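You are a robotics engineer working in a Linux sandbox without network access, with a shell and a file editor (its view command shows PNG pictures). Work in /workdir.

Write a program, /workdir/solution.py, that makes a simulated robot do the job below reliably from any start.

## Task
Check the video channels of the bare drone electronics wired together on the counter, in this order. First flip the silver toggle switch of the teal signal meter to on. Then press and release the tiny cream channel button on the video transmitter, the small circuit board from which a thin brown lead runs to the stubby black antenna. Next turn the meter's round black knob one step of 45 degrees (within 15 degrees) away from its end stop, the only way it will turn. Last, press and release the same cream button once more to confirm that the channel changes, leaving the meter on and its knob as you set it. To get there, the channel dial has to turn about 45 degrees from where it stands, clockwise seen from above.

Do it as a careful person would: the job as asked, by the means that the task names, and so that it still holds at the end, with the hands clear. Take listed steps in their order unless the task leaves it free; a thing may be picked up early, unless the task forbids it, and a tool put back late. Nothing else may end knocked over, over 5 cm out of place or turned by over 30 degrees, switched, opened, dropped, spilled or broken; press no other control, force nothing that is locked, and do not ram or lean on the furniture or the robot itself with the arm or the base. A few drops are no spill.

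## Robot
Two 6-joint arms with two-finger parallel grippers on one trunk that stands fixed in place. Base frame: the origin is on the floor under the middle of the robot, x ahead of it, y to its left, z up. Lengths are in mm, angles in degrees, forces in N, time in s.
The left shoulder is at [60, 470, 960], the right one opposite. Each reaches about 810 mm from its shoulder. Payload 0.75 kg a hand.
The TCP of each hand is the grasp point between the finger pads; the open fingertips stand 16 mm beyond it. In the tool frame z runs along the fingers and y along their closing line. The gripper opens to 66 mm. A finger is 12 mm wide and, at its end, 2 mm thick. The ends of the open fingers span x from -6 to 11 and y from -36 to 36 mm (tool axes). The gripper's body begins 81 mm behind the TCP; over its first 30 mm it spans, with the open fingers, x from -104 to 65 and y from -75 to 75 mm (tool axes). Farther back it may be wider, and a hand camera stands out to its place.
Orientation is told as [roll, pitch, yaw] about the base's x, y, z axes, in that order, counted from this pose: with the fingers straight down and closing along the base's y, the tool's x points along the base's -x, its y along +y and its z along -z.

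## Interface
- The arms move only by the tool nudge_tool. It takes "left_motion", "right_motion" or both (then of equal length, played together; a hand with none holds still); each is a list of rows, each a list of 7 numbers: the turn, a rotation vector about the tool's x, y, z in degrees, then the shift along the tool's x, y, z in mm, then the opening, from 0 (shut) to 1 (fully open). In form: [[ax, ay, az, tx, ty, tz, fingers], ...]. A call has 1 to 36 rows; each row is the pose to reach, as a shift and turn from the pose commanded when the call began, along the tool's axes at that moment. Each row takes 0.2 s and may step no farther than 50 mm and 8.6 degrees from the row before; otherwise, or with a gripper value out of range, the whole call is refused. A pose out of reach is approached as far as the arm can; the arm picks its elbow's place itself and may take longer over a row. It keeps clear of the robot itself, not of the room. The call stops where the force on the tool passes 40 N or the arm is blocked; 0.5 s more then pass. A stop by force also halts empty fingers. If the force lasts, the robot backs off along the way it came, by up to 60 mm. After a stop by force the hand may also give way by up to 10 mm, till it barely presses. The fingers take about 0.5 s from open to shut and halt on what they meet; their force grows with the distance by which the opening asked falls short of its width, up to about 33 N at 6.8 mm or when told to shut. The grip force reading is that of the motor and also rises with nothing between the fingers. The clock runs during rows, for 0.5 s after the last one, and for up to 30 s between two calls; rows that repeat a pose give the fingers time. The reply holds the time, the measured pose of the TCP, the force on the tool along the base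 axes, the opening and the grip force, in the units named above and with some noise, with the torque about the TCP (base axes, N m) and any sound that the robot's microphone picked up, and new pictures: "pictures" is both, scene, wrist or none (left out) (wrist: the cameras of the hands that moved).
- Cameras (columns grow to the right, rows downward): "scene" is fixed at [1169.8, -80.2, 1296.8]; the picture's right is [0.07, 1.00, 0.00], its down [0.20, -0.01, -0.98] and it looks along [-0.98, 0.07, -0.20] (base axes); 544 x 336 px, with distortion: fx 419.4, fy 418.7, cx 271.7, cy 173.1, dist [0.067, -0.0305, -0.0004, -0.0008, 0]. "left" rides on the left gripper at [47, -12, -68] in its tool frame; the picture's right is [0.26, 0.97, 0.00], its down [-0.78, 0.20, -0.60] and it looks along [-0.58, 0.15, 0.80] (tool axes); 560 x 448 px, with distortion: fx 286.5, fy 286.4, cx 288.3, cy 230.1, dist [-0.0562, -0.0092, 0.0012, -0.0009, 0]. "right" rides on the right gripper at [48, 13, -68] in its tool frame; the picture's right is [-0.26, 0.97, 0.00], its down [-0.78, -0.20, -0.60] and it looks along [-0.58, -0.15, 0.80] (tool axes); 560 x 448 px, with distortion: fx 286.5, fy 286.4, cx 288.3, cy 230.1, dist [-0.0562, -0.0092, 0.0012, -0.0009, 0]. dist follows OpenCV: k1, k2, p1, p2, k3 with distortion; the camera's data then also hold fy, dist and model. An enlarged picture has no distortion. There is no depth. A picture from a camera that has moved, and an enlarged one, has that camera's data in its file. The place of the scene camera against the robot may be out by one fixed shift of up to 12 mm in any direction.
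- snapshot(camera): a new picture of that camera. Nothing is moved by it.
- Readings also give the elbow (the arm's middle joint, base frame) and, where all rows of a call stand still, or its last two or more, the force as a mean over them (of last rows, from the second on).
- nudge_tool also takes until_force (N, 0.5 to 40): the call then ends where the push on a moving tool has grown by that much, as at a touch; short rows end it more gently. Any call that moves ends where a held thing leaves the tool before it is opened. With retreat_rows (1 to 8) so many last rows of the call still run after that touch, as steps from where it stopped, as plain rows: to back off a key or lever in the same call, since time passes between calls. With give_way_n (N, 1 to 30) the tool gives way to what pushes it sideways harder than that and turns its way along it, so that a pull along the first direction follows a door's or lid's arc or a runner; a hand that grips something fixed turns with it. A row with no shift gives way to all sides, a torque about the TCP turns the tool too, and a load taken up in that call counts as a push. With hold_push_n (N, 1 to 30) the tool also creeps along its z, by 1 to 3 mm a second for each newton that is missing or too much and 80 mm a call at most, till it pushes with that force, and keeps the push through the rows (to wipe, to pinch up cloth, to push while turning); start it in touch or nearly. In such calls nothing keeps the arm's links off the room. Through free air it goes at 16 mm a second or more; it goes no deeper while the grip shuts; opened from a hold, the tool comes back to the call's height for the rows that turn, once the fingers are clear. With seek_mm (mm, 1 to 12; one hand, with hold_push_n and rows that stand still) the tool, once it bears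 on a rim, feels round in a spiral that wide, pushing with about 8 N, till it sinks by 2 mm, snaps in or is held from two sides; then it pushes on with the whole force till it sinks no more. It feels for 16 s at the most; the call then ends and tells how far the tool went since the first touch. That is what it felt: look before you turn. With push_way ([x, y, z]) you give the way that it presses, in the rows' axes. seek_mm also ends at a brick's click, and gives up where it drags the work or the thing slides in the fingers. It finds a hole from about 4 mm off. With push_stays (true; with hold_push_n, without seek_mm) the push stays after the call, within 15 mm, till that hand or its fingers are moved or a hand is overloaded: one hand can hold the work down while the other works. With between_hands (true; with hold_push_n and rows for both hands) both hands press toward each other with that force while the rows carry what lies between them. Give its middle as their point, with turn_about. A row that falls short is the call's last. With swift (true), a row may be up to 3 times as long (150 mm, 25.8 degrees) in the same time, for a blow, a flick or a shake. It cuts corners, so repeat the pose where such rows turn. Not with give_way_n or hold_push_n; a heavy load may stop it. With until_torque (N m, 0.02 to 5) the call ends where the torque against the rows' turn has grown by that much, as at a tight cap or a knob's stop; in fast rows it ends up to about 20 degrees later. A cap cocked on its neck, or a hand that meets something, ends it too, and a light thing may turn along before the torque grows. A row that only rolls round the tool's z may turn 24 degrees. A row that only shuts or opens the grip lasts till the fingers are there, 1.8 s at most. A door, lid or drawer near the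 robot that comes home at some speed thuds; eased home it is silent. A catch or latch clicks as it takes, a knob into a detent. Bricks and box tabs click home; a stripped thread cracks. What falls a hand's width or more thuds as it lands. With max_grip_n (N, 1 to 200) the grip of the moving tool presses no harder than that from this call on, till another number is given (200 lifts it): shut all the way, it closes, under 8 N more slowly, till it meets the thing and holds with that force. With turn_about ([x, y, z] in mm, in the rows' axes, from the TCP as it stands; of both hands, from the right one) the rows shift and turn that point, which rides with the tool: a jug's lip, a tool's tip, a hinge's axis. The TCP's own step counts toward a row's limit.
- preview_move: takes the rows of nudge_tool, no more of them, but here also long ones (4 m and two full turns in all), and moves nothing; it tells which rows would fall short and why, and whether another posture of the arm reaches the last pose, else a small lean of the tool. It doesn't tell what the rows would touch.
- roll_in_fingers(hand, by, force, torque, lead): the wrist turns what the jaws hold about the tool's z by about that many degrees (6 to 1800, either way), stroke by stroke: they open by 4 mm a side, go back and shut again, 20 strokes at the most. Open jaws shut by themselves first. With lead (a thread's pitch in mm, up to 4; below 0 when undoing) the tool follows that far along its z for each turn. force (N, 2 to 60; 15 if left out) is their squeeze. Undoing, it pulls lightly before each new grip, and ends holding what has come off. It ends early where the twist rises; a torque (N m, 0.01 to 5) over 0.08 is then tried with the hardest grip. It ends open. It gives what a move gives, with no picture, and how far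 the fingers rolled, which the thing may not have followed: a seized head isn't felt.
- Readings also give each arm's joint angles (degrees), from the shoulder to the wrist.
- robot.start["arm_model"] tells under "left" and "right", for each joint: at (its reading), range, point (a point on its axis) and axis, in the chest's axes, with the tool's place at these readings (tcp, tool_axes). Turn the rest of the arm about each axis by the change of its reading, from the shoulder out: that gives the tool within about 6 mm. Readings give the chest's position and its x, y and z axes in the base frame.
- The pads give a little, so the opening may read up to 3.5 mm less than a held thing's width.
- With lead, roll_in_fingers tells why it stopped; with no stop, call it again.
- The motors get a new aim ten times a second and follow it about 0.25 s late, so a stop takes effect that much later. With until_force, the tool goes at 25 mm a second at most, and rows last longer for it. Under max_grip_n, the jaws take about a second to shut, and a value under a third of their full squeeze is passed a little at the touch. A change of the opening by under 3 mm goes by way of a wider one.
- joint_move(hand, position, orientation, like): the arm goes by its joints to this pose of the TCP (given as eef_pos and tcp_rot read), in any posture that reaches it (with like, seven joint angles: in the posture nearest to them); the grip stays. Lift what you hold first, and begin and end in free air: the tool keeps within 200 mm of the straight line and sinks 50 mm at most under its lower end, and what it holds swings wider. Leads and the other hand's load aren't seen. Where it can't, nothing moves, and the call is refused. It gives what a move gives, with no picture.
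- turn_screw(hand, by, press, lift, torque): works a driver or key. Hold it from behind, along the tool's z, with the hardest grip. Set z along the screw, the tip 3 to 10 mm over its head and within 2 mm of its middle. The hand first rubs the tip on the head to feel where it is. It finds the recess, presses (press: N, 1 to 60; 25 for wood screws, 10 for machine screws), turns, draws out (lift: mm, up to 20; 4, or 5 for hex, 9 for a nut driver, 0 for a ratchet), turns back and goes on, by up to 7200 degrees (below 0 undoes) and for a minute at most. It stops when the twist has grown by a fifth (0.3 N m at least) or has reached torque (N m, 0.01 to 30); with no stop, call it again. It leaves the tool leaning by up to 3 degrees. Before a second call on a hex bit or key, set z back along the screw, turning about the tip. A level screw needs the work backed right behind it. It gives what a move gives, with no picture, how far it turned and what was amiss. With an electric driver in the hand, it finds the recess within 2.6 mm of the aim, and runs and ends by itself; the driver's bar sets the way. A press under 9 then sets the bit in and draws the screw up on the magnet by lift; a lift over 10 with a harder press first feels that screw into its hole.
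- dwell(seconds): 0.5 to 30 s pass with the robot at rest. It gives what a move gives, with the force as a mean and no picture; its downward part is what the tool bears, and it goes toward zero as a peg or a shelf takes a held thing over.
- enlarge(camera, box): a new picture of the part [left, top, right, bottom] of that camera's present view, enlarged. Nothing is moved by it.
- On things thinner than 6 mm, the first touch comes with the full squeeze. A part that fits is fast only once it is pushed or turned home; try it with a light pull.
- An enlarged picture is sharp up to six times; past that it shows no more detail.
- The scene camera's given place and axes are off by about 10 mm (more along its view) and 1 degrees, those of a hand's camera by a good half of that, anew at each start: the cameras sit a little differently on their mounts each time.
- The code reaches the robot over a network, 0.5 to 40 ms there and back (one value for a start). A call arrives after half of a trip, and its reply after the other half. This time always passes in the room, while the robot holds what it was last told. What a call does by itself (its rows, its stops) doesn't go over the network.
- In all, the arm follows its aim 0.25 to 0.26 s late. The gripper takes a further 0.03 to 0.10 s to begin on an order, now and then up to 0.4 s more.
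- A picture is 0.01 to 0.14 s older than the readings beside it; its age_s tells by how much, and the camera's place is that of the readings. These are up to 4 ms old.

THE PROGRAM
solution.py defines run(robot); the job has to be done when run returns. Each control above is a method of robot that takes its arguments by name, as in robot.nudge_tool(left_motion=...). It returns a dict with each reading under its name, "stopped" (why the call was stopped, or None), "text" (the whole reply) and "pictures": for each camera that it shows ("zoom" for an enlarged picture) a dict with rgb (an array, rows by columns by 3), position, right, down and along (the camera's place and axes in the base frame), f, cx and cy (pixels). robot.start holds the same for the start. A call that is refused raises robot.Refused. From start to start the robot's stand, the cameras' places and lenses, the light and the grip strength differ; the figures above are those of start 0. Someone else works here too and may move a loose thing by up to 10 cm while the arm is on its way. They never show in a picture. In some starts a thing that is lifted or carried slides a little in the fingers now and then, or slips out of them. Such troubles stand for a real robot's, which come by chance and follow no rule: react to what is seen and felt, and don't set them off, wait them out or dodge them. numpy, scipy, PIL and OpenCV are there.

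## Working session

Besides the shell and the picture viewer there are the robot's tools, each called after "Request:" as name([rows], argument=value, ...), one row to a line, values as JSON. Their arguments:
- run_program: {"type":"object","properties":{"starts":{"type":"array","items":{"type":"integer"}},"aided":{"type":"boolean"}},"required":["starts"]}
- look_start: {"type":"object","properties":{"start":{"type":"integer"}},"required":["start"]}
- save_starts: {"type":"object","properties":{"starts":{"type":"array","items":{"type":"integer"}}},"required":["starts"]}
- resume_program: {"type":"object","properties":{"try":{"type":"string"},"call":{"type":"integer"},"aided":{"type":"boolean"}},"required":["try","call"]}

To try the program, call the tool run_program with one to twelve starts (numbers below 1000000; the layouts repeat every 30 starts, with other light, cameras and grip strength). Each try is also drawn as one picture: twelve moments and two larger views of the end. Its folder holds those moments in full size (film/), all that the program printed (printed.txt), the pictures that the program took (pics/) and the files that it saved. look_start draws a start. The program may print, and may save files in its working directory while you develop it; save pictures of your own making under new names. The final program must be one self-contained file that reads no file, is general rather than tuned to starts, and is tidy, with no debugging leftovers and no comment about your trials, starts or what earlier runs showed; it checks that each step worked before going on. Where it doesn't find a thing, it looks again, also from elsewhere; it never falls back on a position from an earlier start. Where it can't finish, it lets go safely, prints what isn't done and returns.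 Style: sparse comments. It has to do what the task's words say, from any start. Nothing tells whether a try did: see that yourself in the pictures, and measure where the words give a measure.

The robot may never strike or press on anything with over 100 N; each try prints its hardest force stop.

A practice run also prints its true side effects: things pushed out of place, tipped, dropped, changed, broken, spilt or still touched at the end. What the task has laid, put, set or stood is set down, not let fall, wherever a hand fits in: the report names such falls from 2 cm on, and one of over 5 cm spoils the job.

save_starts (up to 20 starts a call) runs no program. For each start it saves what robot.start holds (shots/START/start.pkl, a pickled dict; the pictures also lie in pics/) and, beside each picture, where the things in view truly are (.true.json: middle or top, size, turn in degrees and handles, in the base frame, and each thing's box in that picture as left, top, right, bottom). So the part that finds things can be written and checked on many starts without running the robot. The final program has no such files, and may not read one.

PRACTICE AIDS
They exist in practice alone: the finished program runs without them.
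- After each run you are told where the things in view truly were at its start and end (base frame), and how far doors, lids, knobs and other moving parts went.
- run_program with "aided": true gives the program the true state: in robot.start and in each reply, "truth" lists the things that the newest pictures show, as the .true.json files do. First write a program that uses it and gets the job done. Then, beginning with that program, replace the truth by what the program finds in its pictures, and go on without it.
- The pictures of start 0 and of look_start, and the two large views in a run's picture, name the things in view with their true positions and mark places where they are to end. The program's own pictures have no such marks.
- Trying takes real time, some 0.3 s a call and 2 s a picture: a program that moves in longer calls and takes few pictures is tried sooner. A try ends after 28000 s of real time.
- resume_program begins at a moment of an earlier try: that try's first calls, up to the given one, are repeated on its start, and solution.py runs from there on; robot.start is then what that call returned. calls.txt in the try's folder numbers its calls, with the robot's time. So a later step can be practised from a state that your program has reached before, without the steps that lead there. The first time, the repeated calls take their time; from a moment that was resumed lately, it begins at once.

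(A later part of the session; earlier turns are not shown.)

Request:
run_program(starts=[40013,51126,62239,73342,84455,95568,106671,217784,328897,439900,540018,651123])

```text
start 40013: the program ran to its end; ended at 297 s after 117 calls; force stops 0; side effects: none; picture: runs/027_start40013/film.png
truly, at the start (base frame, mm): meter power switch middle [493.0, 8.0, 987.0], turned to -18.0 degrees (shut -18.0, open 18.0); channel dial middle [496.0, -38.0, 985.0], turned to -0.0 degrees (shut 0.0, open 180.0); third drone motor bell middle [450.0, 358.0, 950.0], turned to -0.0 degrees (shut 0.0, open 360.0); black battery lead middle [512.0, 456.0, 949.0]; battery pack middle [511.0, 505.0, 949.0], turned -87.0 degrees; motor leads middle [482.0, 354.0, 946.0]; balance plug middle [509.0, 435.0, 942.0], turned -134.0 degrees; red battery lead middle [518.0, 456.0, 949.0]; fourth drone motor middle [463.0, 317.0, 947.0], turned 9.0 degrees; fourth drone motor bell middle [461.0, 308.0, 947.0], turned to 0.2 degrees (shut 0.0, open 360.0); battery plug middle [518.0, 427.0, 943.0], turned 78.0 degrees; drone power socket middle [519.0, 421.0, 943.0], turned 78.0 degrees; motor leads middle [486.0, 331.0, 945.0]; black power lead middle [515.0, 386.0, 942.0]; red power lead middle [527.0, 387.0, 942.0]; speed controller board middle [524.0, 357.0, 946.0], turned -86.0 degrees
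truly, at the end (base frame, mm): meter power switch middle [502.0, 9.0, 987.0], turned to 18.0 degrees (shut -18.0, open 18.0); channel dial middle [497.0, -37.0, 985.0], turned to 44.3 degrees (shut 0.0, open 180.0); third drone motor bell middle [450.0, 358.0, 950.0], turned to -0.0 degrees (shut 0.0, open 360.0); motor leads middle [482.0, 354.0, 946.0]; fourth drone motor middle [463.0, 317.0, 947.0], turned 9.0 degrees; fourth drone motor bell middle [461.0, 308.0, 947.0], turned to 0.2 degrees (shut 0.0, open 360.0); battery plug middle [518.0, 427.0, 943.0], turned 78.0 degrees; drone power socket middle [519.0, 421.0, 943.0], turned 78.0 degrees; motor leads middle [486.0, 331.0, 945.0]; black power lead middle [515.0, 386.0, 942.0]; red power lead middle [527.0, 387.0, 942.0]; speed controller board middle [524.0, 357.0, 946.0], turned -103.0 degrees; ribbon cable middle [531.0, 310.0, 944.0]; flight stack case lid middle [596.0, 425.0, 974.0], turned to -0.0 degrees (shut 0.0, open 170.0); motor leads middle [563.0, 356.0, 942.0]; flight stack case middle [604.0, 432.0, 973.0], turned -51.0 degrees
truly, parts that move: meter power switch turns from -18 (shut) to 18 (open) degrees: -18 at the start, -18 to 18 on the way, 18 at the end; channel dial turns from 0 (shut) to 180 (open) degrees: -0 at the start, -0 to 44.3 on the way, 44.3 at the end; third drone motor bell turns from 0 (shut) to 360 (open) degrees: -0 at the start, -0 to -0 on the way, -0 at the end; fourth drone motor bell turns from 0 (shut) to 360 (open) degrees: 0.2 at the start, 0.2 to 0.2 on the way, 0.2 at the end; throttle stick turns from -26 (shut) to 26 (open) degrees: -26 at the start, -26 to -26 on the way, -26 at the end; flight stack case lid turns from 0 (shut) to 170 (open) degrees: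 -0 at the start, -0 to -0 on the way, -0 at the end; first drone motor bell turns from 0 (shut) to 360 (open) degrees: -0 at the start, -0 to -0 on the way, -0 at the end; channel button slides from 0 (shut) to 0 (open) mm: -0 at the start, -0 to 0.5 on the way, -0 at the end

start 51126: the program ran to its end; ended at 264 s after 105 calls; force stops 0; side effects: none; picture: runs/027_start51126/film.png
truly, at the start (base frame, mm): meter power switch middle [443.0, -42.0, 987.0], turned to -18.0 degrees (shut -18.0, open 18.0); channel dial middle [446.0, -88.0, 985.0], turned to -0.0 degrees (shut 0.0, open 180.0); battery pack middle [461.0, 455.0, 949.0], turned -87.0 degrees; black battery lead middle [462.0, 406.0, 949.0]; balance lead middle [464.0, 407.0, 946.0]; red battery lead middle [468.0, 406.0, 949.0]; balance plug middle [459.0, 385.0, 942.0], turned -134.0 degrees; third drone motor bell middle [400.0, 308.0, 950.0], turned to -0.0 degrees (shut 0.0, open 360.0); battery plug middle [468.0, 377.0, 943.0], turned 78.0 degrees; drone power socket middle [469.0, 371.0, 943.0], turned 78.0 degrees; motor leads middle [432.0, 304.0, 946.0]; black power lead middle [465.0, 336.0, 942.0]; red power lead middle [477.0, 337.0, 942.0]; fourth drone motor middle [413.0, 267.0, 947.0], turned 9.0 degrees; motor leads middle [436.0, 281.0, 945.0]; fourth drone motor bell middle [411.0, 258.0, 947.0], turned to 0.2 degrees (shut 0.0, open 360.0)
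truly, at the end (base frame, mm): meter power switch middle [451.0, -40.0, 987.0], turned to 18.0 degrees (shut -18.0, open 18.0); channel dial middle [445.0, -86.0, 985.0], turned to 42.9 degrees (shut 0.0, open 180.0); battery pack middle [461.0, 455.0, 949.0], turned -87.0 degrees; black battery lead middle [462.0, 406.0, 949.0]; third drone motor bell middle [400.0, 308.0, 950.0], turned to -0.0 degrees (shut 0.0, open 360.0); balance plug middle [459.0, 385.0, 942.0], turned -134.0 degrees; battery plug middle [468.0, 377.0, 943.0], turned 78.0 degrees; drone power socket middle [469.0, 371.0, 943.0], turned 78.0 degrees; motor leads middle [432.0, 304.0, 946.0]; black power lead middle [465.0, 336.0, 942.0]; red power lead middle [477.0, 337.0, 942.0]; motor leads middle [436.0, 281.0, 945.0]; fourth drone motor bell middle [411.0, 258.0, 947.0], turned to 0.2 degrees (shut 0.0, open 360.0); flight stack case lid middle [546.0, 375.0, 974.0], turned to -0.0 degrees (shut 0.0, open 170.0); speed controller board middle [474.0, 307.0, 946.0], turned -103.0 degrees; flight stack case middle [554.0, 382.0, 973.0], turned -51.0 degrees
truly, parts that move: meter power switch turns from -18 (shut) to 18 (open) degrees: -18 at the start, -18 to 18 on the way, 18 at the end; channel dial turns from 0 (shut) to 180 (open) degrees: -0 at the start, -0 to 42.9 on the way, 42.9 at the end; third drone motor bell turns from 0 (shut) to 360 (open) degrees: -0 at the start, -0 to -0 on the way, -0 at the end; fourth drone motor bell turns from 0 (shut) to 360 (open) degrees: 0.2 at the start, 0.2 to 0.2 on the way, 0.2 at the end; throttle stick turns from -26 (shut) to 26 (open) degrees: -26 at the start, -26 to -26 on the way, -26 at the end; throttle stick gimbal turns from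 -26 (shut) to 26 (open) degrees: -0 at the start, -0 to -0 on the way, -0 at the end; channel button slides from 0 (shut) to 0 (open) mm: -0 at the start, -0 to 0.5 on the way, -0 at the end; flight stack case lid turns from 0 (shut) to 170 (open) degrees: -0 at the start, -0 to -0 on the way, -0 at the end

start 62239: the program ran to its end; ended at 266 s after 110 calls; force stops 0; side effects: none; picture: runs/027_start62239/film.png
truly, at the start (base frame, mm): meter power switch middle [393.0, 8.0, 987.0], turned to -18.0 degrees (shut -18.0, open 18.0); channel dial middle [396.0, -38.0, 985.0], turned to -0.0 degrees (shut 0.0, open 180.0); black battery lead middle [412.0, 456.0, 949.0]; battery pack middle [411.0, 505.0, 949.0], turned -87.0 degrees; red battery lead middle [418.0, 456.0, 949.0]; balance lead middle [414.0, 457.0, 946.0]; third drone motor bell middle [350.0, 358.0, 950.0], turned to -0.0 degrees (shut 0.0, open 360.0); balance plug middle [409.0, 435.0, 942.0], turned -134.0 degrees; third drone motor middle [356.0, 361.0, 947.0], turned 35.0 degrees; battery plug middle [418.0, 427.0, 943.0], turned 78.0 degrees; drone power socket middle [419.0, 421.0, 943.0], turned 78.0 degrees; motor leads middle [382.0, 354.0, 946.0]; black power lead middle [415.0, 386.0, 942.0]; red power lead middle [427.0, 387.0, 942.0]; motor leads middle [386.0, 331.0, 945.0]; fourth drone motor middle [363.0, 317.0, 947.0], turned 9.0 degrees
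truly, at the end (base frame, mm): meter power switch middle [401.0, 10.0, 987.0], turned to 18.0 degrees (shut -18.0, open 18.0); channel dial middle [395.0, -36.0, 985.0], turned to 43.2 degrees (shut 0.0, open 180.0); battery pack middle [411.0, 505.0, 949.0], turned -87.0 degrees; third drone motor bell middle [350.0, 358.0, 950.0], turned to -0.0 degrees (shut 0.0, open 360.0); fourth drone motor bell middle [361.0, 308.0, 947.0], turned to 0.2 degrees (shut 0.0, open 360.0); flight stack case lid middle [496.0, 425.0, 974.0], turned to -0.0 degrees (shut 0.0, open 170.0); speed controller board middle [424.0, 357.0, 946.0], turned -88.0 degrees; flight stack case middle [504.0, 432.0, 973.0], turned -51.0 degrees; drone camera middle [463.0, 329.0, 946.0], turned -80.0 degrees; first drone motor bell middle [494.0, 366.0, 947.0], turned to -0.0 degrees (shut 0.0, open 360.0); flight controller board middle [441.0, 280.0, 944.0], turned -84.0 degrees; second drone motor bell middle [493.0, 318.0, 947.0], turned to 0.0 degrees (shut 0.0, open 360.0); receiver aerial middle [437.0, 187.0, 946.0], turned -75.0 degrees; hex driver middle [593.0, -383.0, 947.0], turned -88.0 degrees; video transmitter board middle [455.0, 194.0, 943.0], turned 120.0 degrees; hex driver middle [627.0, -391.0, 947.0], turned -93.0 degrees
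truly, parts that move: meter power switch turns from -18 (shut) to 18 (open) degrees: -18 at the start, -18 to 18 on the way, 18 at the end; channel dial turns from 0 (shut) to 180 (open) degrees: -0 at the start, -0 to 43.2 on the way, 43.2 at the end; third drone motor bell turns from 0 (shut) to 360 (open) degrees: -0 at the start, -0 to -0 on the way, -0 at the end; throttle stick turns from -26 (shut) to 26 (open) degrees: -26 at the start, -26 to -26 on the way, -26 at the end; flight stack case lid turns from 0 (shut) to 170 (open) degrees: -0 at the start, -0 to -0 on the way, -0 at the end; first drone motor bell turns from 0 (shut) to 360 (open) degrees: -0 at the start, -0 to -0 on the way, -0 at the end; second drone motor bell turns from 0 (shut) to 360 (open) degrees: 0 at the start, 0 to 0 on the way, 0 at the end; fourth drone motor bell turns from 0 (shut) to 360 (open) degrees: 0.2 at the start, 0.2 to 0.2 on the way, 0.2 at the end

start 73342: the program ran to its end; ended at 265 s after 112 calls; force stops 0; side effects: none; picture: runs/027_start73342/film.png
truly, at the start (base frame, mm): channel dial middle [396.0, -38.0, 985.0], turned to -0.0 degrees (shut 0.0, open 180.0); black battery lead middle [412.0, 456.0, 949.0]; battery pack middle [411.0, 505.0, 949.0], turned -87.0 degrees; red battery lead middle [418.0, 456.0, 949.0]; third drone motor bell middle [350.0, 358.0, 950.0], turned to -0.0 degrees (shut 0.0, open 360.0); balance lead middle [414.0, 457.0, 946.0]; third drone motor middle [356.0, 361.0, 947.0], turned 35.0 degrees; balance plug middle [409.0, 435.0, 942.0], turned -134.0 degrees; battery plug middle [418.0, 427.0, 943.0], turned 78.0 degrees; drone power socket middle [419.0, 421.0, 943.0], turned 78.0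 degrees; motor leads middle [382.0, 354.0, 946.0]; black power lead middle [415.0, 386.0, 942.0]; red power lead middle [427.0, 387.0, 942.0]; motor leads middle [386.0, 331.0, 945.0]; fourth drone motor middle [363.0, 317.0, 947.0], turned 9.0 degrees; fourth drone motor bell middle [361.0, 308.0, 947.0], turned to 0.2 degrees (shut 0.0, open 360.0)
truly, at the end (base frame, mm): meter power switch middle [403.0, 10.0, 987.0], turned to 18.0 degrees (shut -18.0, open 18.0); channel dial middle [395.0, -35.0, 985.0], turned to 41.7 degrees (shut 0.0, open 180.0); black battery lead middle [412.0, 456.0, 949.0]; third drone motor bell middle [350.0, 358.0, 950.0], turned to -0.0 degrees (shut 0.0, open 360.0); battery pack middle [411.0, 505.0, 949.0], turned -87.0 degrees; red battery lead middle [418.0, 456.0, 949.0]; motor leads middle [382.0, 354.0, 946.0]; motor leads middle [386.0, 331.0, 945.0]; flight stack case lid middle [496.0, 425.0, 974.0], turned to -0.0 degrees (shut 0.0, open 170.0); speed controller board middle [424.0, 357.0, 946.0], turned -86.0 degrees; flight stack case middle [504.0, 432.0, 973.0], turned -51.0 degrees; flight controller board middle [441.0, 280.0, 944.0], turned -84.0 degrees; second drone motor bell middle [493.0, 318.0, 947.0], turned to 0.0 degrees (shut 0.0, open 360.0); radio receiver middle [434.0, 224.0, 942.0], turned -88.0 degrees; receiver aerial middle [437.0, 187.0, 946.0], turned -75.0 degrees; hex driver middle [593.0, -383.0, 947.0], turned -88.0 degrees
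truly, parts that move: channel dial turns from 0 (shut) to 180 (open) degrees: -0 at the start, -0 to 41.7 on the way, 41.7 at the end; third drone motor bell turns from 0 (shut) to 360 (open) degrees: -0 at the start, -0 to -0 on the way, -0 at the end; fourth drone motor bell turns from 0 (shut) to 360 (open) degrees: 0.2 at the start, 0.2 to 0.2 on the way, 0.2 at the end; throttle stick turns from -26 (shut) to 26 (open) degrees: -26 at the start, -26 to -26 on the way, -26 at the end; meter power switch turns from -18 (shut) to 18 (open) degrees: -18 at the start, -18 to 18 on the way, 18 at the end; flight stack case lid turns from 0 (shut) to 170 (open) degrees: -0 at the start, -0 to -0 on the way, -0 at the end; first drone motor bell turns from 0 (shut) to 360 (open) degrees: -0 at the start, -0 to -0 on the way, -0 at the end; second drone motor bell turns from 0 (shut) to 360 (open) degrees: 0 at the start, 0 to 0 on the way, 0 at the end

start 84455: the program ran to its end; ended at 324 s after 119 calls; force stops 0; side effects: none; picture: runs/027_start84455/film.png
truly, at the start (base frame, mm): meter power switch middle [393.0, 8.0, 987.0], turned to -18.0 degrees (shut -18.0, open 18.0); channel dial middle [396.0, -38.0, 985.0], turned to -0.0 degrees (shut 0.0, open 180.0); black battery lead middle [412.0, 456.0, 949.0]; battery pack middle [411.0, 505.0, 949.0], turned -87.0 degrees; red battery lead middle [418.0, 456.0, 949.0]; balance lead middle [414.0, 457.0, 946.0]; third drone motor bell middle [350.0, 358.0, 950.0], turned to -0.0 degrees (shut 0.0, open 360.0); balance plug middle [409.0, 435.0, 942.0], turned -134.0 degrees; third drone motor middle [356.0, 361.0, 947.0], turned 35.0 degrees; battery plug middle [418.0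, 427.0, 943.0], turned 78.0 degrees; drone power socket middle [419.0, 421.0, 943.0], turned 78.0 degrees; motor leads middle [382.0, 354.0, 946.0]; black power lead middle [415.0, 386.0, 942.0]; red power lead middle [427.0, 387.0, 942.0]; motor leads middle [386.0, 331.0, 945.0]; fourth drone motor middle [363.0, 317.0, 947.0], turned 9.0 degrees
truly, at the end (base frame, mm): meter power switch middle [404.0, 11.0, 987.0], turned to 18.0 degrees (shut -18.0, open 18.0); channel dial middle [396.0, -34.0, 985.0], turned to 41.0 degrees (shut 0.0, open 180.0); black battery lead middle [412.0, 456.0, 949.0]; battery pack middle [411.0, 505.0, 949.0], turned -87.0 degrees; red battery lead middle [418.0, 456.0, 949.0]; third drone motor bell middle [350.0, 358.0, 950.0], turned to -0.0 degrees (shut 0.0, open 360.0); balance lead middle [414.0, 457.0, 946.0]; third drone motor middle [356.0, 361.0, 947.0], turned 35.0 degrees; balance plug middle [409.0, 435.0, 942.0], turned -134.0 degrees; battery plug middle [418.0, 427.0, 943.0], turned 78.0 degrees; drone power socket middle [419.0, 421.0, 943.0], turned 78.0 degrees; motor leads middle [382.0, 354.0, 946.0]; black power lead middle [415.0, 386.0, 942.0]; red power lead middle [427.0, 387.0, 942.0]; motor leads middle [386.0, 331.0, 945.0]; fourth drone motor middle [363.0, 317.0, 947.0], turned 9.0 degrees
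truly, parts that move: meter power switch turns from -18 (shut) to 18 (open) degrees: -18 at the start, -18 to 18 on the way, 18 at the end; channel dial turns from 0 (shut) to 180 (open) degrees: -0 at the start, -0 to 41 on the way, 41 at the end; third drone motor bell turns from 0 (shut) to 360 (open) degrees: -0 at the start, -0 to -0 on the way, -0 at the end; flight stack case lid turns from 0 (shut) to 170 (open) degrees: -0 at the start, -0 to -0 on the way, -0 at the end; first drone motor bell turns from 0 (shut) to 360 (open) degrees: -0 at the start, -0 to -0 on the way, -0 at the end; second drone motor bell turns from 0 (shut) to 360 (open) degrees: 0 at the start, 0 to 0 on the way, 0 at the end; fourth drone motor bell turns from 0 (shut) to 360 (open) degrees: 0.2 at the start, 0.2 to 0.2 on the way, 0.2 at the end; throttle stick turns from -26 (shut) to 26 (open) degrees: -26 at the start, -26 to -26 on the way, -26 at the end

start 95568: the program ran to its end; ended at 288 s after 113 calls; force stops 0; side effects: none; picture: runs/027_start95568/film.png
truly, at the start (base frame, mm): meter power switch middle [393.0, 8.0, 987.0], turned to -18.0 degrees (shut -18.0, open 18.0); channel dial middle [396.0, -38.0, 985.0], turned to -0.0 degrees (shut 0.0, open 180.0); black battery lead middle [412.0, 456.0, 949.0]; battery pack middle [411.0, 505.0, 949.0], turned -87.0 degrees; red battery lead middle [418.0, 456.0, 949.0]; balance lead middle [414.0, 457.0, 946.0]; third drone motor bell middle [350.0, 358.0, 950.0], turned to -0.0 degrees (shut 0.0, open 360.0); balance plug middle [409.0, 435.0, 942.0], turned -134.0 degrees; third drone motor middle [356.0, 361.0, 947.0], turned 35.0 degrees; motor leads middle [382.0, 354.0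, 946.0]; motor leads middle [386.0, 331.0, 945.0]; fourth drone motor middle [363.0, 317.0, 947.0], turned 9.0 degrees; flight stack case lid middle [496.0, 425.0, 974.0], turned to -0.0 degrees (shut 0.0, open 170.0); fourth drone motor bell middle [361.0, 308.0, 947.0], turned to 0.2 degrees (shut 0.0, open 360.0); speed controller board middle [424.0, 357.0, 946.0], turned -86.0 degrees; flight stack case middle [504.0, 432.0, 973.0], turned -51.0 degrees
truly, at the end (base frame, mm): meter power switch middle [402.0, 10.0, 987.0], turned to 18.0 degrees (shut -18.0, open 18.0); channel dial middle [394.0, -36.0, 985.0], turned to 41.5 degrees (shut 0.0, open 180.0); black battery lead middle [412.0, 456.0, 949.0]; battery pack middle [411.0, 505.0, 949.0], turned -87.0 degrees; red battery lead middle [418.0, 456.0, 949.0]; balance lead middle [414.0, 457.0, 946.0]; third drone motor bell middle [350.0, 358.0, 950.0], turned to -0.0 degrees (shut 0.0, open 360.0); balance plug middle [409.0, 435.0, 942.0], turned -134.0 degrees; third drone motor middle [356.0, 361.0, 947.0], turned 35.0 degrees; battery plug middle [418.0, 427.0, 943.0], turned 78.0 degrees; drone power socket middle [419.0, 421.0, 943.0], turned 78.0 degrees; motor leads middle [382.0, 354.0, 946.0]; black power lead middle [415.0, 386.0, 942.0]; red power lead middle [427.0, 387.0, 942.0]; motor leads middle [386.0, 331.0, 945.0]; fourth drone motor middle [363.0, 317.0, 947.0], turned 9.0 degrees
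truly, parts that move: meter power switch turns from -18 (shut) to 18 (open) degrees: -18 at the start, -18 to 18 on the way, 18 at the end; channel dial turns from 0 (shut) to 180 (open) degrees: -0 at the start, -0 to 41.5 on the way, 41.5 at the end; third drone motor bell turns from 0 (shut) to 360 (open) degrees: -0 at the start, -0 to -0 on the way, -0 at the end; flight stack case lid turns from 0 (shut) to 170 (open) degrees: -0 at the start, -0 to -0 on the way, -0 at the end; fourth drone motor bell turns from 0 (shut) to 360 (open) degrees: 0.2 at the start, 0.2 to 0.2 on the way, 0.2 at the end; first drone motor bell turns from 0 (shut) to 360 (open) degrees: -0 at the start, -0 to -0 on the way, -0 at the end; second drone motor bell turns from 0 (shut) to 360 (open) degrees: 0 at the start, 0 to 0 on the way, 0 at the end; throttle stick turns from -26 (shut) to 26 (open) degrees: -26 at the start, -26 to -26 on the way, -26 at the end

start 106671: the program ran to its end; ended at 304 s after 116 calls; force stops 0; side effects: none; picture: runs/027_start106671/film.png
truly, at the start (base frame, mm): meter power switch middle [493.0, 8.0, 987.0], turned to -18.0 degrees (shut -18.0, open 18.0); channel dial middle [496.0, -38.0, 985.0], turned to -0.0 degrees (shut 0.0, open 180.0); third drone motor bell middle [450.0, 358.0, 950.0], turned to -0.0 degrees (shut 0.0, open 360.0); black battery lead middle [512.0, 456.0, 949.0]; battery pack middle [511.0, 505.0, 949.0], turned -87.0 degrees; red battery lead middle [518.0, 456.0, 949.0]; balance plug middle [509.0, 435.0, 942.0], turned -134.0 degrees; battery plug middle [518.0, 427.0, 943.0], turned 78.0 degrees; drone power socket middle [519.0, 421.0, 943.0], turned 78.0 degrees; fourth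 drone motor bell middle [461.0, 308.0, 947.0], turned to 0.2 degrees (shut 0.0, open 360.0); motor leads middle [486.0, 331.0, 945.0]; black power lead middle [515.0, 386.0, 942.0]; speed controller board middle [524.0, 357.0, 946.0], turned -86.0 degrees; flight stack case lid middle [596.0, 425.0, 974.0], turned to -0.0 degrees (shut 0.0, open 170.0); motor leads middle [563.0, 356.0, 942.0]; flight stack case middle [604.0, 432.0, 973.0], turned -51.0 degrees
truly, at the end (base frame, mm): meter power switch middle [502.0, 10.0, 987.0], turned to 18.0 degrees (shut -18.0, open 18.0); channel dial middle [496.0, -36.0, 985.0], turned to 43.7 degrees (shut 0.0, open 180.0); third drone motor bell middle [450.0, 358.0, 950.0], turned to -0.0 degrees (shut 0.0, open 360.0); third drone motor middle [456.0, 361.0, 947.0], turned 35.0 degrees; black battery lead middle [512.0, 456.0, 949.0]; battery pack middle [511.0, 505.0, 949.0], turned -87.0 degrees; balance lead middle [514.0, 457.0, 946.0]; red battery lead middle [518.0, 456.0, 949.0]; balance plug middle [509.0, 435.0, 942.0], turned -134.0 degrees; motor leads middle [482.0, 354.0, 946.0]; fourth drone motor middle [463.0, 317.0, 947.0], turned 9.0 degrees; battery plug middle [518.0, 427.0, 943.0], turned 78.0 degrees; fourth drone motor bell middle [461.0, 308.0, 947.0], turned to 0.2 degrees (shut 0.0, open 360.0); drone power socket middle [519.0, 421.0, 943.0], turned 78.0 degrees; motor leads middle [486.0, 331.0, 945.0]; black power lead middle [515.0, 386.0, 942.0]
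truly, parts that move: meter power switch turns from -18 (shut) to 18 (open) degrees: -18 at the start, -18 to 18 on the way, 18 at the end; channel dial turns from 0 (shut) to 180 (open) degrees: -0 at the start, -0 to 43.7 on the way, 43.7 at the end; third drone motor bell turns from 0 (shut) to 360 (open) degrees: -0 at the start, -0 to -0 on the way, -0 at the end; fourth drone motor bell turns from 0 (shut) to 360 (open) degrees: 0.2 at the start, 0.2 to 0.2 on the way, 0.2 at the end; flight stack case lid turns from 0 (shut) to 170 (open) degrees: -0 at the start, -0 to -0 on the way, -0 at the end; first drone motor bell turns from 0 (shut) to 360 (open) degrees: -0 at the start, -0 to -0 on the way, -0 at the end; second drone motor bell turns from 0 (shut) to 360 (open) degrees: 0 at the start, 0 to 0 on the way, 0 at the end; throttle stick gimbal turns from -26 (shut) to 26 (open) degrees: -0 at the start, -0 to -0 on the way, -0 at the end

start 217784: the program ran to its end; ended at 267 s after 112 calls; force stops 0; side effects: none; picture: runs/027_start217784/film.png
truly, at the start (base frame, mm): channel dial middle [446.0, -38.0, 985.0], turned to -0.0 degrees (shut 0.0, open 180.0); third drone motor bell middle [400.0, 358.0, 950.0], turned to -0.0 degrees (shut 0.0, open 360.0); black battery lead middle [462.0, 456.0, 949.0]; battery pack middle [461.0, 505.0, 949.0], turned -87.0 degrees; red battery lead middle [468.0, 456.0, 949.0]; balance plug middle [459.0, 435.0, 942.0], turned -134.0 degrees; battery plug middle [468.0, 427.0, 943.0], turned 78.0 degrees; drone power socket middle [469.0, 421.0, 943.0], turned 78.0 degrees; fourth drone motor middle [413.0, 317.0, 947.0], turned 9.0 degrees; fourth drone motor bell middle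 [411.0, 308.0, 947.0], turned to 0.2 degrees (shut 0.0, open 360.0); speed controller board middle [474.0, 357.0, 946.0], turned -86.0 degrees; flight stack case lid middle [546.0, 425.0, 974.0], turned to -0.0 degrees (shut 0.0, open 170.0); flight stack case middle [554.0, 432.0, 973.0], turned -51.0 degrees; drone camera middle [513.0, 329.0, 946.0], turned -80.0 degrees; motor leads middle [517.0, 338.0, 942.0]; flight controller board middle [491.0, 280.0, 944.0], turned -84.0 degrees
truly, at the end (base frame, mm): meter power switch middle [452.0, 11.0, 987.0], turned to 18.0 degrees (shut -18.0, open 18.0); channel dial middle [444.0, -35.0, 985.0], turned to 41.7 degrees (shut 0.0, open 180.0); battery pack middle [461.0, 505.0, 949.0], turned -87.0 degrees; fourth drone motor bell middle [411.0, 308.0, 947.0], turned to 0.2 degrees (shut 0.0, open 360.0); speed controller board middle [474.0, 357.0, 946.0], turned -86.0 degrees; flight stack case lid middle [546.0, 425.0, 974.0], turned to -0.0 degrees (shut 0.0, open 170.0); flight stack case middle [554.0, 432.0, 973.0], turned -51.0 degrees; drone camera middle [513.0, 329.0, 946.0], turned -80.0 degrees; motor leads middle [517.0, 338.0, 942.0]; flight controller board middle [491.0, 280.0, 944.0], turned -84.0 degrees; second drone motor bell middle [543.0, 318.0, 947.0], turned to 0.0 degrees (shut 0.0, open 360.0); radio receiver middle [484.0, 224.0, 942.0], turned -88.0 degrees; video transmitter board middle [505.0, 194.0, 943.0], turned 114.0 degrees; hex driver middle [643.0, -383.0, 947.0], turned -88.0 degrees
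truly, parts that move: channel dial turns from 0 (shut) to 180 (open) degrees: -0 at the start, -0 to 41.7 on the way, 41.7 at the end; third drone motor bell turns from 0 (shut) to 360 (open) degrees: -0 at the start, -0 to -0 on the way, -0 at the end; fourth drone motor bell turns from 0 (shut) to 360 (open) degrees: 0.2 at the start, 0.2 to 0.2 on the way, 0.2 at the end; flight stack case lid turns from 0 (shut) to 170 (open) degrees: -0 at the start, -0 to -0 on the way, -0 at the end; throttle stick turns from -26 (shut) to 26 (open) degrees: -26 at the start, -26 to -26 on the way, -26 at the end; meter power switch turns from -18 (shut) to 18 (open) degrees: -18 at the start, -18 to 18 on the way, 18 at the end; second drone motor bell turns from 0 (shut) to 360 (open) degrees: 0 at the start, 0 to 0 on the way, 0 at the end; channel button slides from 0 (shut) to 0 (open) mm: -0 at the start, -0 to 0.5 on the way, -0 at the end

start 328897: the program ran to its end; ended at 339 s after 123 calls; force stops 0; side effects: none; picture: runs/027_start328897/film.png
truly, at the start (base frame, mm): meter power switch middle [443.0, 8.0, 987.0], turned to -18.0 degrees (shut -18.0, open 18.0); channel dial middle [446.0, -38.0, 985.0], turned to -0.0 degrees (shut 0.0, open 180.0); third drone motor bell middle [400.0, 358.0, 950.0], turned to -0.0 degrees (shut 0.0, open 360.0); black battery lead middle [462.0, 456.0, 949.0]; battery pack middle [461.0, 505.0, 949.0], turned -87.0 degrees; red battery lead middle [468.0, 456.0, 949.0]; balance plug middle [459.0, 435.0, 942.0], turned -134.0 degrees; battery plug middle [468.0, 427.0, 943.0], turned 78.0 degrees; drone power socket middle [469.0, 421.0, 943.0], turned 78.0 degrees; black power lead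 middle [465.0, 386.0, 942.0]; fourth drone motor bell middle [411.0, 308.0, 947.0], turned to 0.2 degrees (shut 0.0, open 360.0); speed controller board middle [474.0, 357.0, 946.0], turned -86.0 degrees; flight stack case lid middle [546.0, 425.0, 974.0], turned to -0.0 degrees (shut 0.0, open 170.0); flight stack case middle [554.0, 432.0, 973.0], turned -51.0 degrees; motor leads middle [513.0, 356.0, 942.0]; drone camera middle [513.0, 329.0, 946.0], turned -80.0 degrees
truly, at the end (base frame, mm): meter power switch middle [452.0, 10.0, 987.0], turned to 18.0 degrees (shut -18.0, open 18.0); channel dial middle [445.0, -36.0, 985.0], turned to 43.3 degrees (shut 0.0, open 180.0); third drone motor bell middle [400.0, 358.0, 950.0], turned to -0.0 degrees (shut 0.0, open 360.0); battery pack middle [461.0, 505.0, 949.0], turned -87.0 degrees; fourth drone motor bell middle [411.0, 308.0, 947.0], turned to 0.2 degrees (shut 0.0, open 360.0); speed controller board middle [474.0, 357.0, 946.0], turned -86.0 degrees; flight stack case lid middle [546.0, 425.0, 974.0], turned to -0.0 degrees (shut 0.0, open 170.0); flight stack case middle [554.0, 432.0, 973.0], turned -51.0 degrees; drone camera middle [513.0, 329.0, 946.0], turned -80.0 degrees; first drone motor bell middle [544.0, 366.0, 947.0], turned to -0.0 degrees (shut 0.0, open 360.0); flight controller board middle [491.0, 280.0, 944.0], turned -84.0 degrees; second drone motor bell middle [543.0, 318.0, 947.0], turned to 0.0 degrees (shut 0.0, open 360.0); radio receiver middle [485.0, 224.0, 942.0], turned -88.0 degrees; receiver aerial middle [487.0, 187.0, 946.0], turned -75.0 degrees; video transmitter board middle [505.0, 194.0, 943.0], turned 118.0 degrees; hex driver middle [643.0, -383.0, 947.0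], turned -88.0 degrees
truly, parts that move: meter power switch turns from -18 (shut) to 18 (open) degrees: -18 at the start, -18 to 18 on the way, 18 at the end; channel dial turns from 0 (shut) to 180 (open) degrees: -0 at the start, -0 to 43.3 on the way, 43.3 at the end; third drone motor bell turns from 0 (shut) to 360 (open) degrees: -0 at the start, -0 to -0 on the way, -0 at the end; fourth drone motor bell turns from 0 (shut) to 360 (open) degrees: 0.2 at the start, 0.2 to 0.2 on the way, 0.2 at the end; flight stack case lid turns from 0 (shut) to 170 (open) degrees: -0 at the start, -0 to -0 on the way, -0 at the end; throttle stick turns from -26 (shut) to 26 (open) degrees: -26 at the start, -26 to -26 on the way, -26 at the end; first drone motor bell turns from 0 (shut) to 360 (open) degrees: -0 at the start, -0 to -0 on the way, -0 at the end; second drone motor bell turns from 0 (shut) to 360 (open) degrees: 0 at the start, 0 to 0 on the way, 0 at the end

start 439900: the program ran to its end; ended at 254 s after 107 calls; force stops 0; side effects: none; picture: runs/027_start439900/film.png
truly, at the start (base frame, mm): meter power switch middle [443.0, 8.0, 987.0], turned to -18.0 degrees (shut -18.0, open 18.0); channel dial middle [446.0, -38.0, 985.0], turned to -0.0 degrees (shut 0.0, open 180.0); third drone motor bell middle [400.0, 358.0, 950.0], turned to -0.0 degrees (shut 0.0, open 360.0); third drone motor middle [406.0, 361.0, 947.0], turned 35.0 degrees; black battery lead middle [462.0, 456.0, 949.0]; battery pack middle [461.0, 505.0, 949.0], turned -87.0 degrees; red battery lead middle [468.0, 456.0, 949.0]; balance plug middle [459.0, 435.0, 942.0], turned -134.0 degrees; battery plug middle [468.0, 427.0, 943.0],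 turned 78.0 degrees; drone power socket middle [469.0, 421.0, 943.0], turned 78.0 degrees; black power lead middle [465.0, 386.0, 942.0]; fourth drone motor middle [413.0, 317.0, 947.0], turned 9.0 degrees; fourth drone motor bell middle [411.0, 308.0, 947.0], turned to 0.2 degrees (shut 0.0, open 360.0); speed controller board middle [474.0, 357.0, 946.0], turned -86.0 degrees; flight stack case lid middle [546.0, 425.0, 974.0], turned to -0.0 degrees (shut 0.0, open 170.0); flight stack case middle [554.0, 432.0, 973.0], turned -51.0 degrees
truly, at the end (base frame, mm): meter power switch middle [450.0, 7.0, 987.0], turned to 18.0 degrees (shut -18.0, open 18.0); channel dial middle [445.0, -38.0, 985.0], turned to 44.7 degrees (shut 0.0, open 180.0); third drone motor bell middle [400.0, 358.0, 950.0], turned to -0.0 degrees (shut 0.0, open 360.0); battery pack middle [461.0, 505.0, 949.0], turned -87.0 degrees; fourth drone motor bell middle [411.0, 308.0, 947.0], turned to 0.2 degrees (shut 0.0, open 360.0); speed controller board middle [474.0, 357.0, 946.0], turned -86.0 degrees; flight stack case lid middle [546.0, 425.0, 974.0], turned to -0.0 degrees (shut 0.0, open 170.0); flight stack case middle [554.0, 432.0, 973.0], turned -51.0 degrees; drone camera middle [513.0, 329.0, 946.0], turned -80.0 degrees; first drone motor bell middle [544.0, 366.0, 947.0], turned to -0.0 degrees (shut 0.0, open 360.0); flight controller board middle [491.0, 280.0, 944.0], turned -84.0 degrees; second drone motor bell middle [543.0, 318.0, 947.0], turned to 0.0 degrees (shut 0.0, open 360.0); radio receiver middle [485.0, 224.0, 942.0], turned -88.0 degrees; receiver aerial middle [487.0, 187.0, 946.0], turned -75.0 degrees; video transmitter board middle [505.0, 194.0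, 943.0], turned 115.0 degrees; hex driver middle [643.0, -383.0, 947.0], turned -88.0 degrees
truly, parts that move: meter power switch turns from -18 (shut) to 18 (open) degrees: -18 at the start, -18 to 18 on the way, 18 at the end; channel dial turns from 0 (shut) to 180 (open) degrees: -0 at the start, -0 to 44.7 on the way, 44.7 at the end; third drone motor bell turns from 0 (shut) to 360 (open) degrees: -0 at the start, -0 to -0 on the way, -0 at the end; fourth drone motor bell turns from 0 (shut) to 360 (open) degrees: 0.2 at the start, 0.2 to 0.2 on the way, 0.2 at the end; flight stack case lid turns from 0 (shut) to 170 (open) degrees: -0 at the start, -0 to -0 on the way, -0 at the end; throttle stick turns from -26 (shut) to 26 (open) degrees: -26 at the start, -26 to -26 on the way, -26 at the end; first drone motor bell turns from 0 (shut) to 360 (open) degrees: -0 at the start, -0 to -0 on the way, -0 at the end; second drone motor bell turns from 0 (shut) to 360 (open) degrees: 0 at the start, 0 to 0 on the way, 0 at the end

start 540018: the program ran to its end; ended at 277 s after 111 calls; force stops 0; side effects: none; picture: runs/027_start540018/film.png
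truly, at the start (base frame, mm): meter power switch middle [393.0, 8.0, 987.0], turned to -18.0 degrees (shut -18.0, open 18.0); channel dial middle [396.0, -38.0, 985.0], turned to -0.0 degrees (shut 0.0, open 180.0); black battery lead middle [412.0, 456.0, 949.0]; battery pack middle [411.0, 505.0, 949.0], turned -87.0 degrees; red battery lead middle [418.0, 456.0, 949.0]; balance lead middle [414.0, 457.0, 946.0]; third drone motor bell middle [350.0, 358.0, 950.0], turned to -0.0 degrees (shut 0.0, open 360.0); third drone motor middle [356.0, 361.0, 947.0], turned 35.0 degrees; drone power socket middle [419.0, 421.0, 943.0], turned 78.0 degrees; motor leads middle [382.0, 354.0, 946.0]; black power lead middle [415.0, 386.0, 942.0]; red power lead middle [427.0, 387.0, 942.0]; motor leads middle [386.0, 331.0, 945.0]; fourth drone motor middle [363.0, 317.0, 947.0], turned 9.0 degrees; flight stack case lid middle [496.0, 425.0, 974.0], turned to -0.0 degrees (shut 0.0, open 170.0); fourth drone motor bell middle [361.0, 308.0, 947.0], turned to 0.2 degrees (shut 0.0, open 360.0)
truly, at the end (base frame, mm): meter power switch middle [402.0, 10.0, 987.0], turned to 18.0 degrees (shut -18.0, open 18.0); channel dial middle [396.0, -36.0, 985.0], turned to 44.1 degrees (shut 0.0, open 180.0); black battery lead middle [412.0, 456.0, 949.0]; battery pack middle [411.0, 505.0, 949.0], turned -87.0 degrees; red battery lead middle [418.0, 456.0, 949.0]; third drone motor bell middle [350.0, 358.0, 950.0], turned to -0.0 degrees (shut 0.0, open 360.0); drone power socket middle [419.0, 421.0, 943.0], turned 78.0 degrees; red power lead middle [427.0, 387.0, 942.0]; motor leads middle [386.0, 331.0, 945.0]; flight stack case lid middle [496.0, 425.0, 974.0],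 turned to -0.0 degrees (shut 0.0, open 170.0); fourth drone motor bell middle [361.0, 308.0, 947.0], turned to 0.2 degrees (shut 0.0, open 360.0); speed controller board middle [424.0, 357.0, 946.0], turned -86.0 degrees; flight stack case middle [504.0, 432.0, 973.0], turned -51.0 degrees; motor leads middle [463.0, 356.0, 942.0]; ribbon cable middle [430.0, 310.0, 944.0]; drone camera middle [463.0, 329.0, 946.0], turned -80.0 degrees
truly, parts that move: meter power switch turns from -18 (shut) to 18 (open) degrees: -18 at the start, -18 to 18 on the way, 18 at the end; channel dial turns from 0 (shut) to 180 (open) degrees: -0 at the start, -0 to 44.1 on the way, 44.1 at the end; third drone motor bell turns from 0 (shut) to 360 (open) degrees: -0 at the start, -0 to -0 on the way, -0 at the end; flight stack case lid turns from 0 (shut) to 170 (open) degrees: -0 at the start, -0 to -0 on the way, -0 at the end; fourth drone motor bell turns from 0 (shut) to 360 (open) degrees: 0.2 at the start, 0.2 to 0.2 on the way, 0.2 at the end; throttle stick turns from -26 (shut) to 26 (open) degrees: -26 at the start, -26 to -26 on the way, -26 at the end; first drone motor bell turns from 0 (shut) to 360 (open) degrees: -0 at the start, -0 to -0 on the way, -0 at the end; second drone motor bell turns from 0 (shut) to 360 (open) degrees: 0 at the start, 0 to 0 on the way, 0 at the end

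start 651123: the program ran to its end; ended at 312 s after 116 calls; force stops 0; side effects: none; picture: runs/027_start651123/film.png
truly, at the start (base frame, mm): meter power switch middle [443.0, -42.0, 987.0], turned to -18.0 degrees (shut -18.0, open 18.0); channel dial middle [446.0, -88.0, 985.0], turned to -0.0 degrees (shut 0.0, open 180.0); battery pack middle [461.0, 455.0, 949.0], turned -87.0 degrees; black battery lead middle [462.0, 406.0, 949.0]; red battery lead middle [468.0, 406.0, 949.0]; balance plug middle [459.0, 385.0, 942.0], turned -134.0 degrees; third drone motor bell middle [400.0, 308.0, 950.0], turned to -0.0 degrees (shut 0.0, open 360.0); third drone motor middle [406.0, 311.0, 947.0], turned 35.0 degrees; battery plug middle [468.0, 377.0, 943.0], turned 78.0 degrees; drone power socket middle [469.0, 371.0, 943.0], turned 78.0 degrees; motor leads middle [432.0, 304.0, 946.0]; fourth drone motor middle [413.0, 267.0, 947.0], turned 9.0 degrees; motor leads middle [436.0, 281.0, 945.0]; fourth drone motor bell middle [411.0, 258.0, 947.0], turned to 0.2 degrees (shut 0.0, open 360.0); flight stack case lid middle [546.0, 375.0, 974.0], turned to -0.0 degrees (shut 0.0, open 170.0); speed controller board middle [474.0, 307.0, 946.0], turned -86.0 degrees
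truly, at the end (base frame, mm): meter power switch middle [454.0, -39.0, 987.0], turned to 18.0 degrees (shut -18.0, open 18.0); channel dial middle [445.0, -84.0, 985.0], turned to 39.9 degrees (shut 0.0, open 180.0); battery pack middle [461.0, 455.0, 949.0], turned -87.0 degrees; third drone motor bell middle [400.0, 308.0, 950.0], turned to -0.0 degrees (shut 0.0, open 360.0); third drone motor middle [406.0, 311.0, 947.0], turned 35.0 degrees; motor leads middle [432.0, 304.0, 946.0]; fourth drone motor middle [413.0, 267.0, 947.0], turned 9.0 degrees; motor leads middle [436.0, 281.0, 945.0]; fourth drone motor bell middle [411.0, 258.0, 947.0], turned to 0.2 degrees (shut 0.0, open 360.0); flight stack case lid middle [546.0, 375.0, 974.0], turned to -0.0 degrees (shut 0.0, open 170.0); speed controller board middle [474.0, 307.0, 946.0], turned -101.0 degrees; flight stack case middle [554.0, 382.0, 973.0], turned -51.0 degrees; ribbon cable middle [480.0, 260.0, 944.0]; drone camera middle [513.0, 278.0, 946.0], turned -80.0 degrees; flight controller board middle [490.0, 230.0, 944.0], turned -85.0 degrees; second drone motor bell middle [543.0, 268.0, 947.0], turned to 0.0 degrees (shut 0.0, open 360.0)
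truly, parts that move: meter power switch turns from -18 (shut) to 18 (open) degrees: -18 at the start, -18 to 18 on the way, 18 at the end; channel dial turns from 0 (shut) to 180 (open) degrees: -0 at the start, -0 to 39.9 on the way, 39.9 at the end; third drone motor bell turns from 0 (shut) to 360 (open) degrees: -0 at the start, -0 to -0 on the way, -0 at the end; fourth drone motor bell turns from 0 (shut) to 360 (open) degrees: 0.2 at the start, 0.2 to 0.2 on the way, 0.2 at the end; flight stack case lid turns from 0 (shut) to 170 (open) degrees: -0 at the start, -0 to -0 on the way, -0 at the end; channel button slides from 0 (shut) to 0 (open) mm: -0 at the start, -0 to 0.5 on the way, -0 at the end; first drone motor bell turns from 0 (shut) to 360 (open) degrees: -0 at the start, -0 to -0 on the way, -0 at the end; second drone motor bell turns from 0 (shut) to 360 (open) degrees: 0 at the start, 0 to 0 on the way, 0 at the end
```

```bash
cd /workdir && md5sum solution.py final.py && ls runs | grep 027 && ls runs/027_start40013 runs/027_start40013/pics && cat t1.py | head -50
```

```text
35046081b555ac28da67871510036c5d  solution.py
35046081b555ac28da67871510036c5d  final.py
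027_start106671
027_start217784
027_start328897
027_start40013
027_start439900
027_start51126
027_start540018
027_start62239
027_start651123
027_start73342
027_start84455
027_start95568
runs/027_start40013:
calls.txt
film
film.png
pics
printed.txt
solution.py

runs/027_start40013/pics:
000_left.json
000_left.png
000_right.json
000_right.png
000_scene.json
000_scene.png
005_right.json
005_right.png
008_right.json
008_right.png
011_right.json
011_right.png
012_zoom.json
012_zoom.png
014_zoom.json
014_zoom.png
017_zoom.json
017_zoom.png
021_zoom.json
021_zoom.png
034_zoom.json
034_zoom.png
036_zoom.json
036_zoom.png
037_zoom.json
037_zoom.png
038_zoom.json
038_zoom.png
039_zoom.json
039_zoom.png
047_left.json
047_left.png
050_left.json
050_left.png
054_zoom.json
054_zoom.png
055_zoom.json
055_zoom.png
058_zoom.json
058_zoom.png
062_zoom.json
062_zoom.png
065_zoom.json
065_zoom.png
067_zoom.json
067_zoom.png
078_zoom.json
078_zoom.png
086_zoom.json
086_zoom.png
090_zoom.json
090_zoom.png
094_zoom.json
094_zoom.png
098_right.json
098_right.png
109_zoom.json
109_zoom.png
113_zoom.json
113_zoom.png
117_zoom.json
117_zoom.png
119_zoom.json
119_zoom.png
124_zoom.json
124_zoom.png
133_zoom.json
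133_zoom.png
140_zoom.json
140_zoom.png
144_zoom.json
144_zoom.png
146_zoom.json
146_zoom.png
from dev import *
import pickle,time,glob
from vis import load
np.set_printoptions(precision=2,suppress=True,linewidth=170)
def mk(d):
    v=View.__new__(View);v.__dict__=dict(d,rgb=np.float32(d['rgb']));return v
if __name__=='__main__':
  for ism,d,F0,F in pickle.load(open('runs/010_start1/obs.pkl','rb')):
    t=time.time();F,ag=fit_marks(mk(d),F0,METER_MARKS if ism else BOARD_MARKS,15,4 if ism else 10);print(ism,len(ag),len(fit_marks.last[0]),F[:3,3],turn_vector(inv(levelled(F))[:3,:3]@F[:3,:3]),heading(F[:3,0]).round(1),norm(fit_marks.last[2],axis=1).round(1),round(time.time()-t,1))
  for f in sorted(glob.glob('runs/010_start1/pics/07[4-9]*.png'))+['runs/006_start0/pics/032_left.png','runs/006_start0/pics/029_left.png','runs/005_start0/pics/002_left.png']:
    c=load(f);t=time.time();print(f);spot_boards(View(c,given_camera(c)),np.array([480,200,946.]),180,3);print(round(time.time()-t,1))
  for f in ['runs/006_start0/pics/015_right.png']+sorted(glob.glob('runs/008_start*/pics/01[5-9]_right.png'))[::1]:
    c=load(f);t=time.time();print(f,end=' ');spot_meter(View(c,given_camera(c)),np.array([480,-50,960.]))
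```

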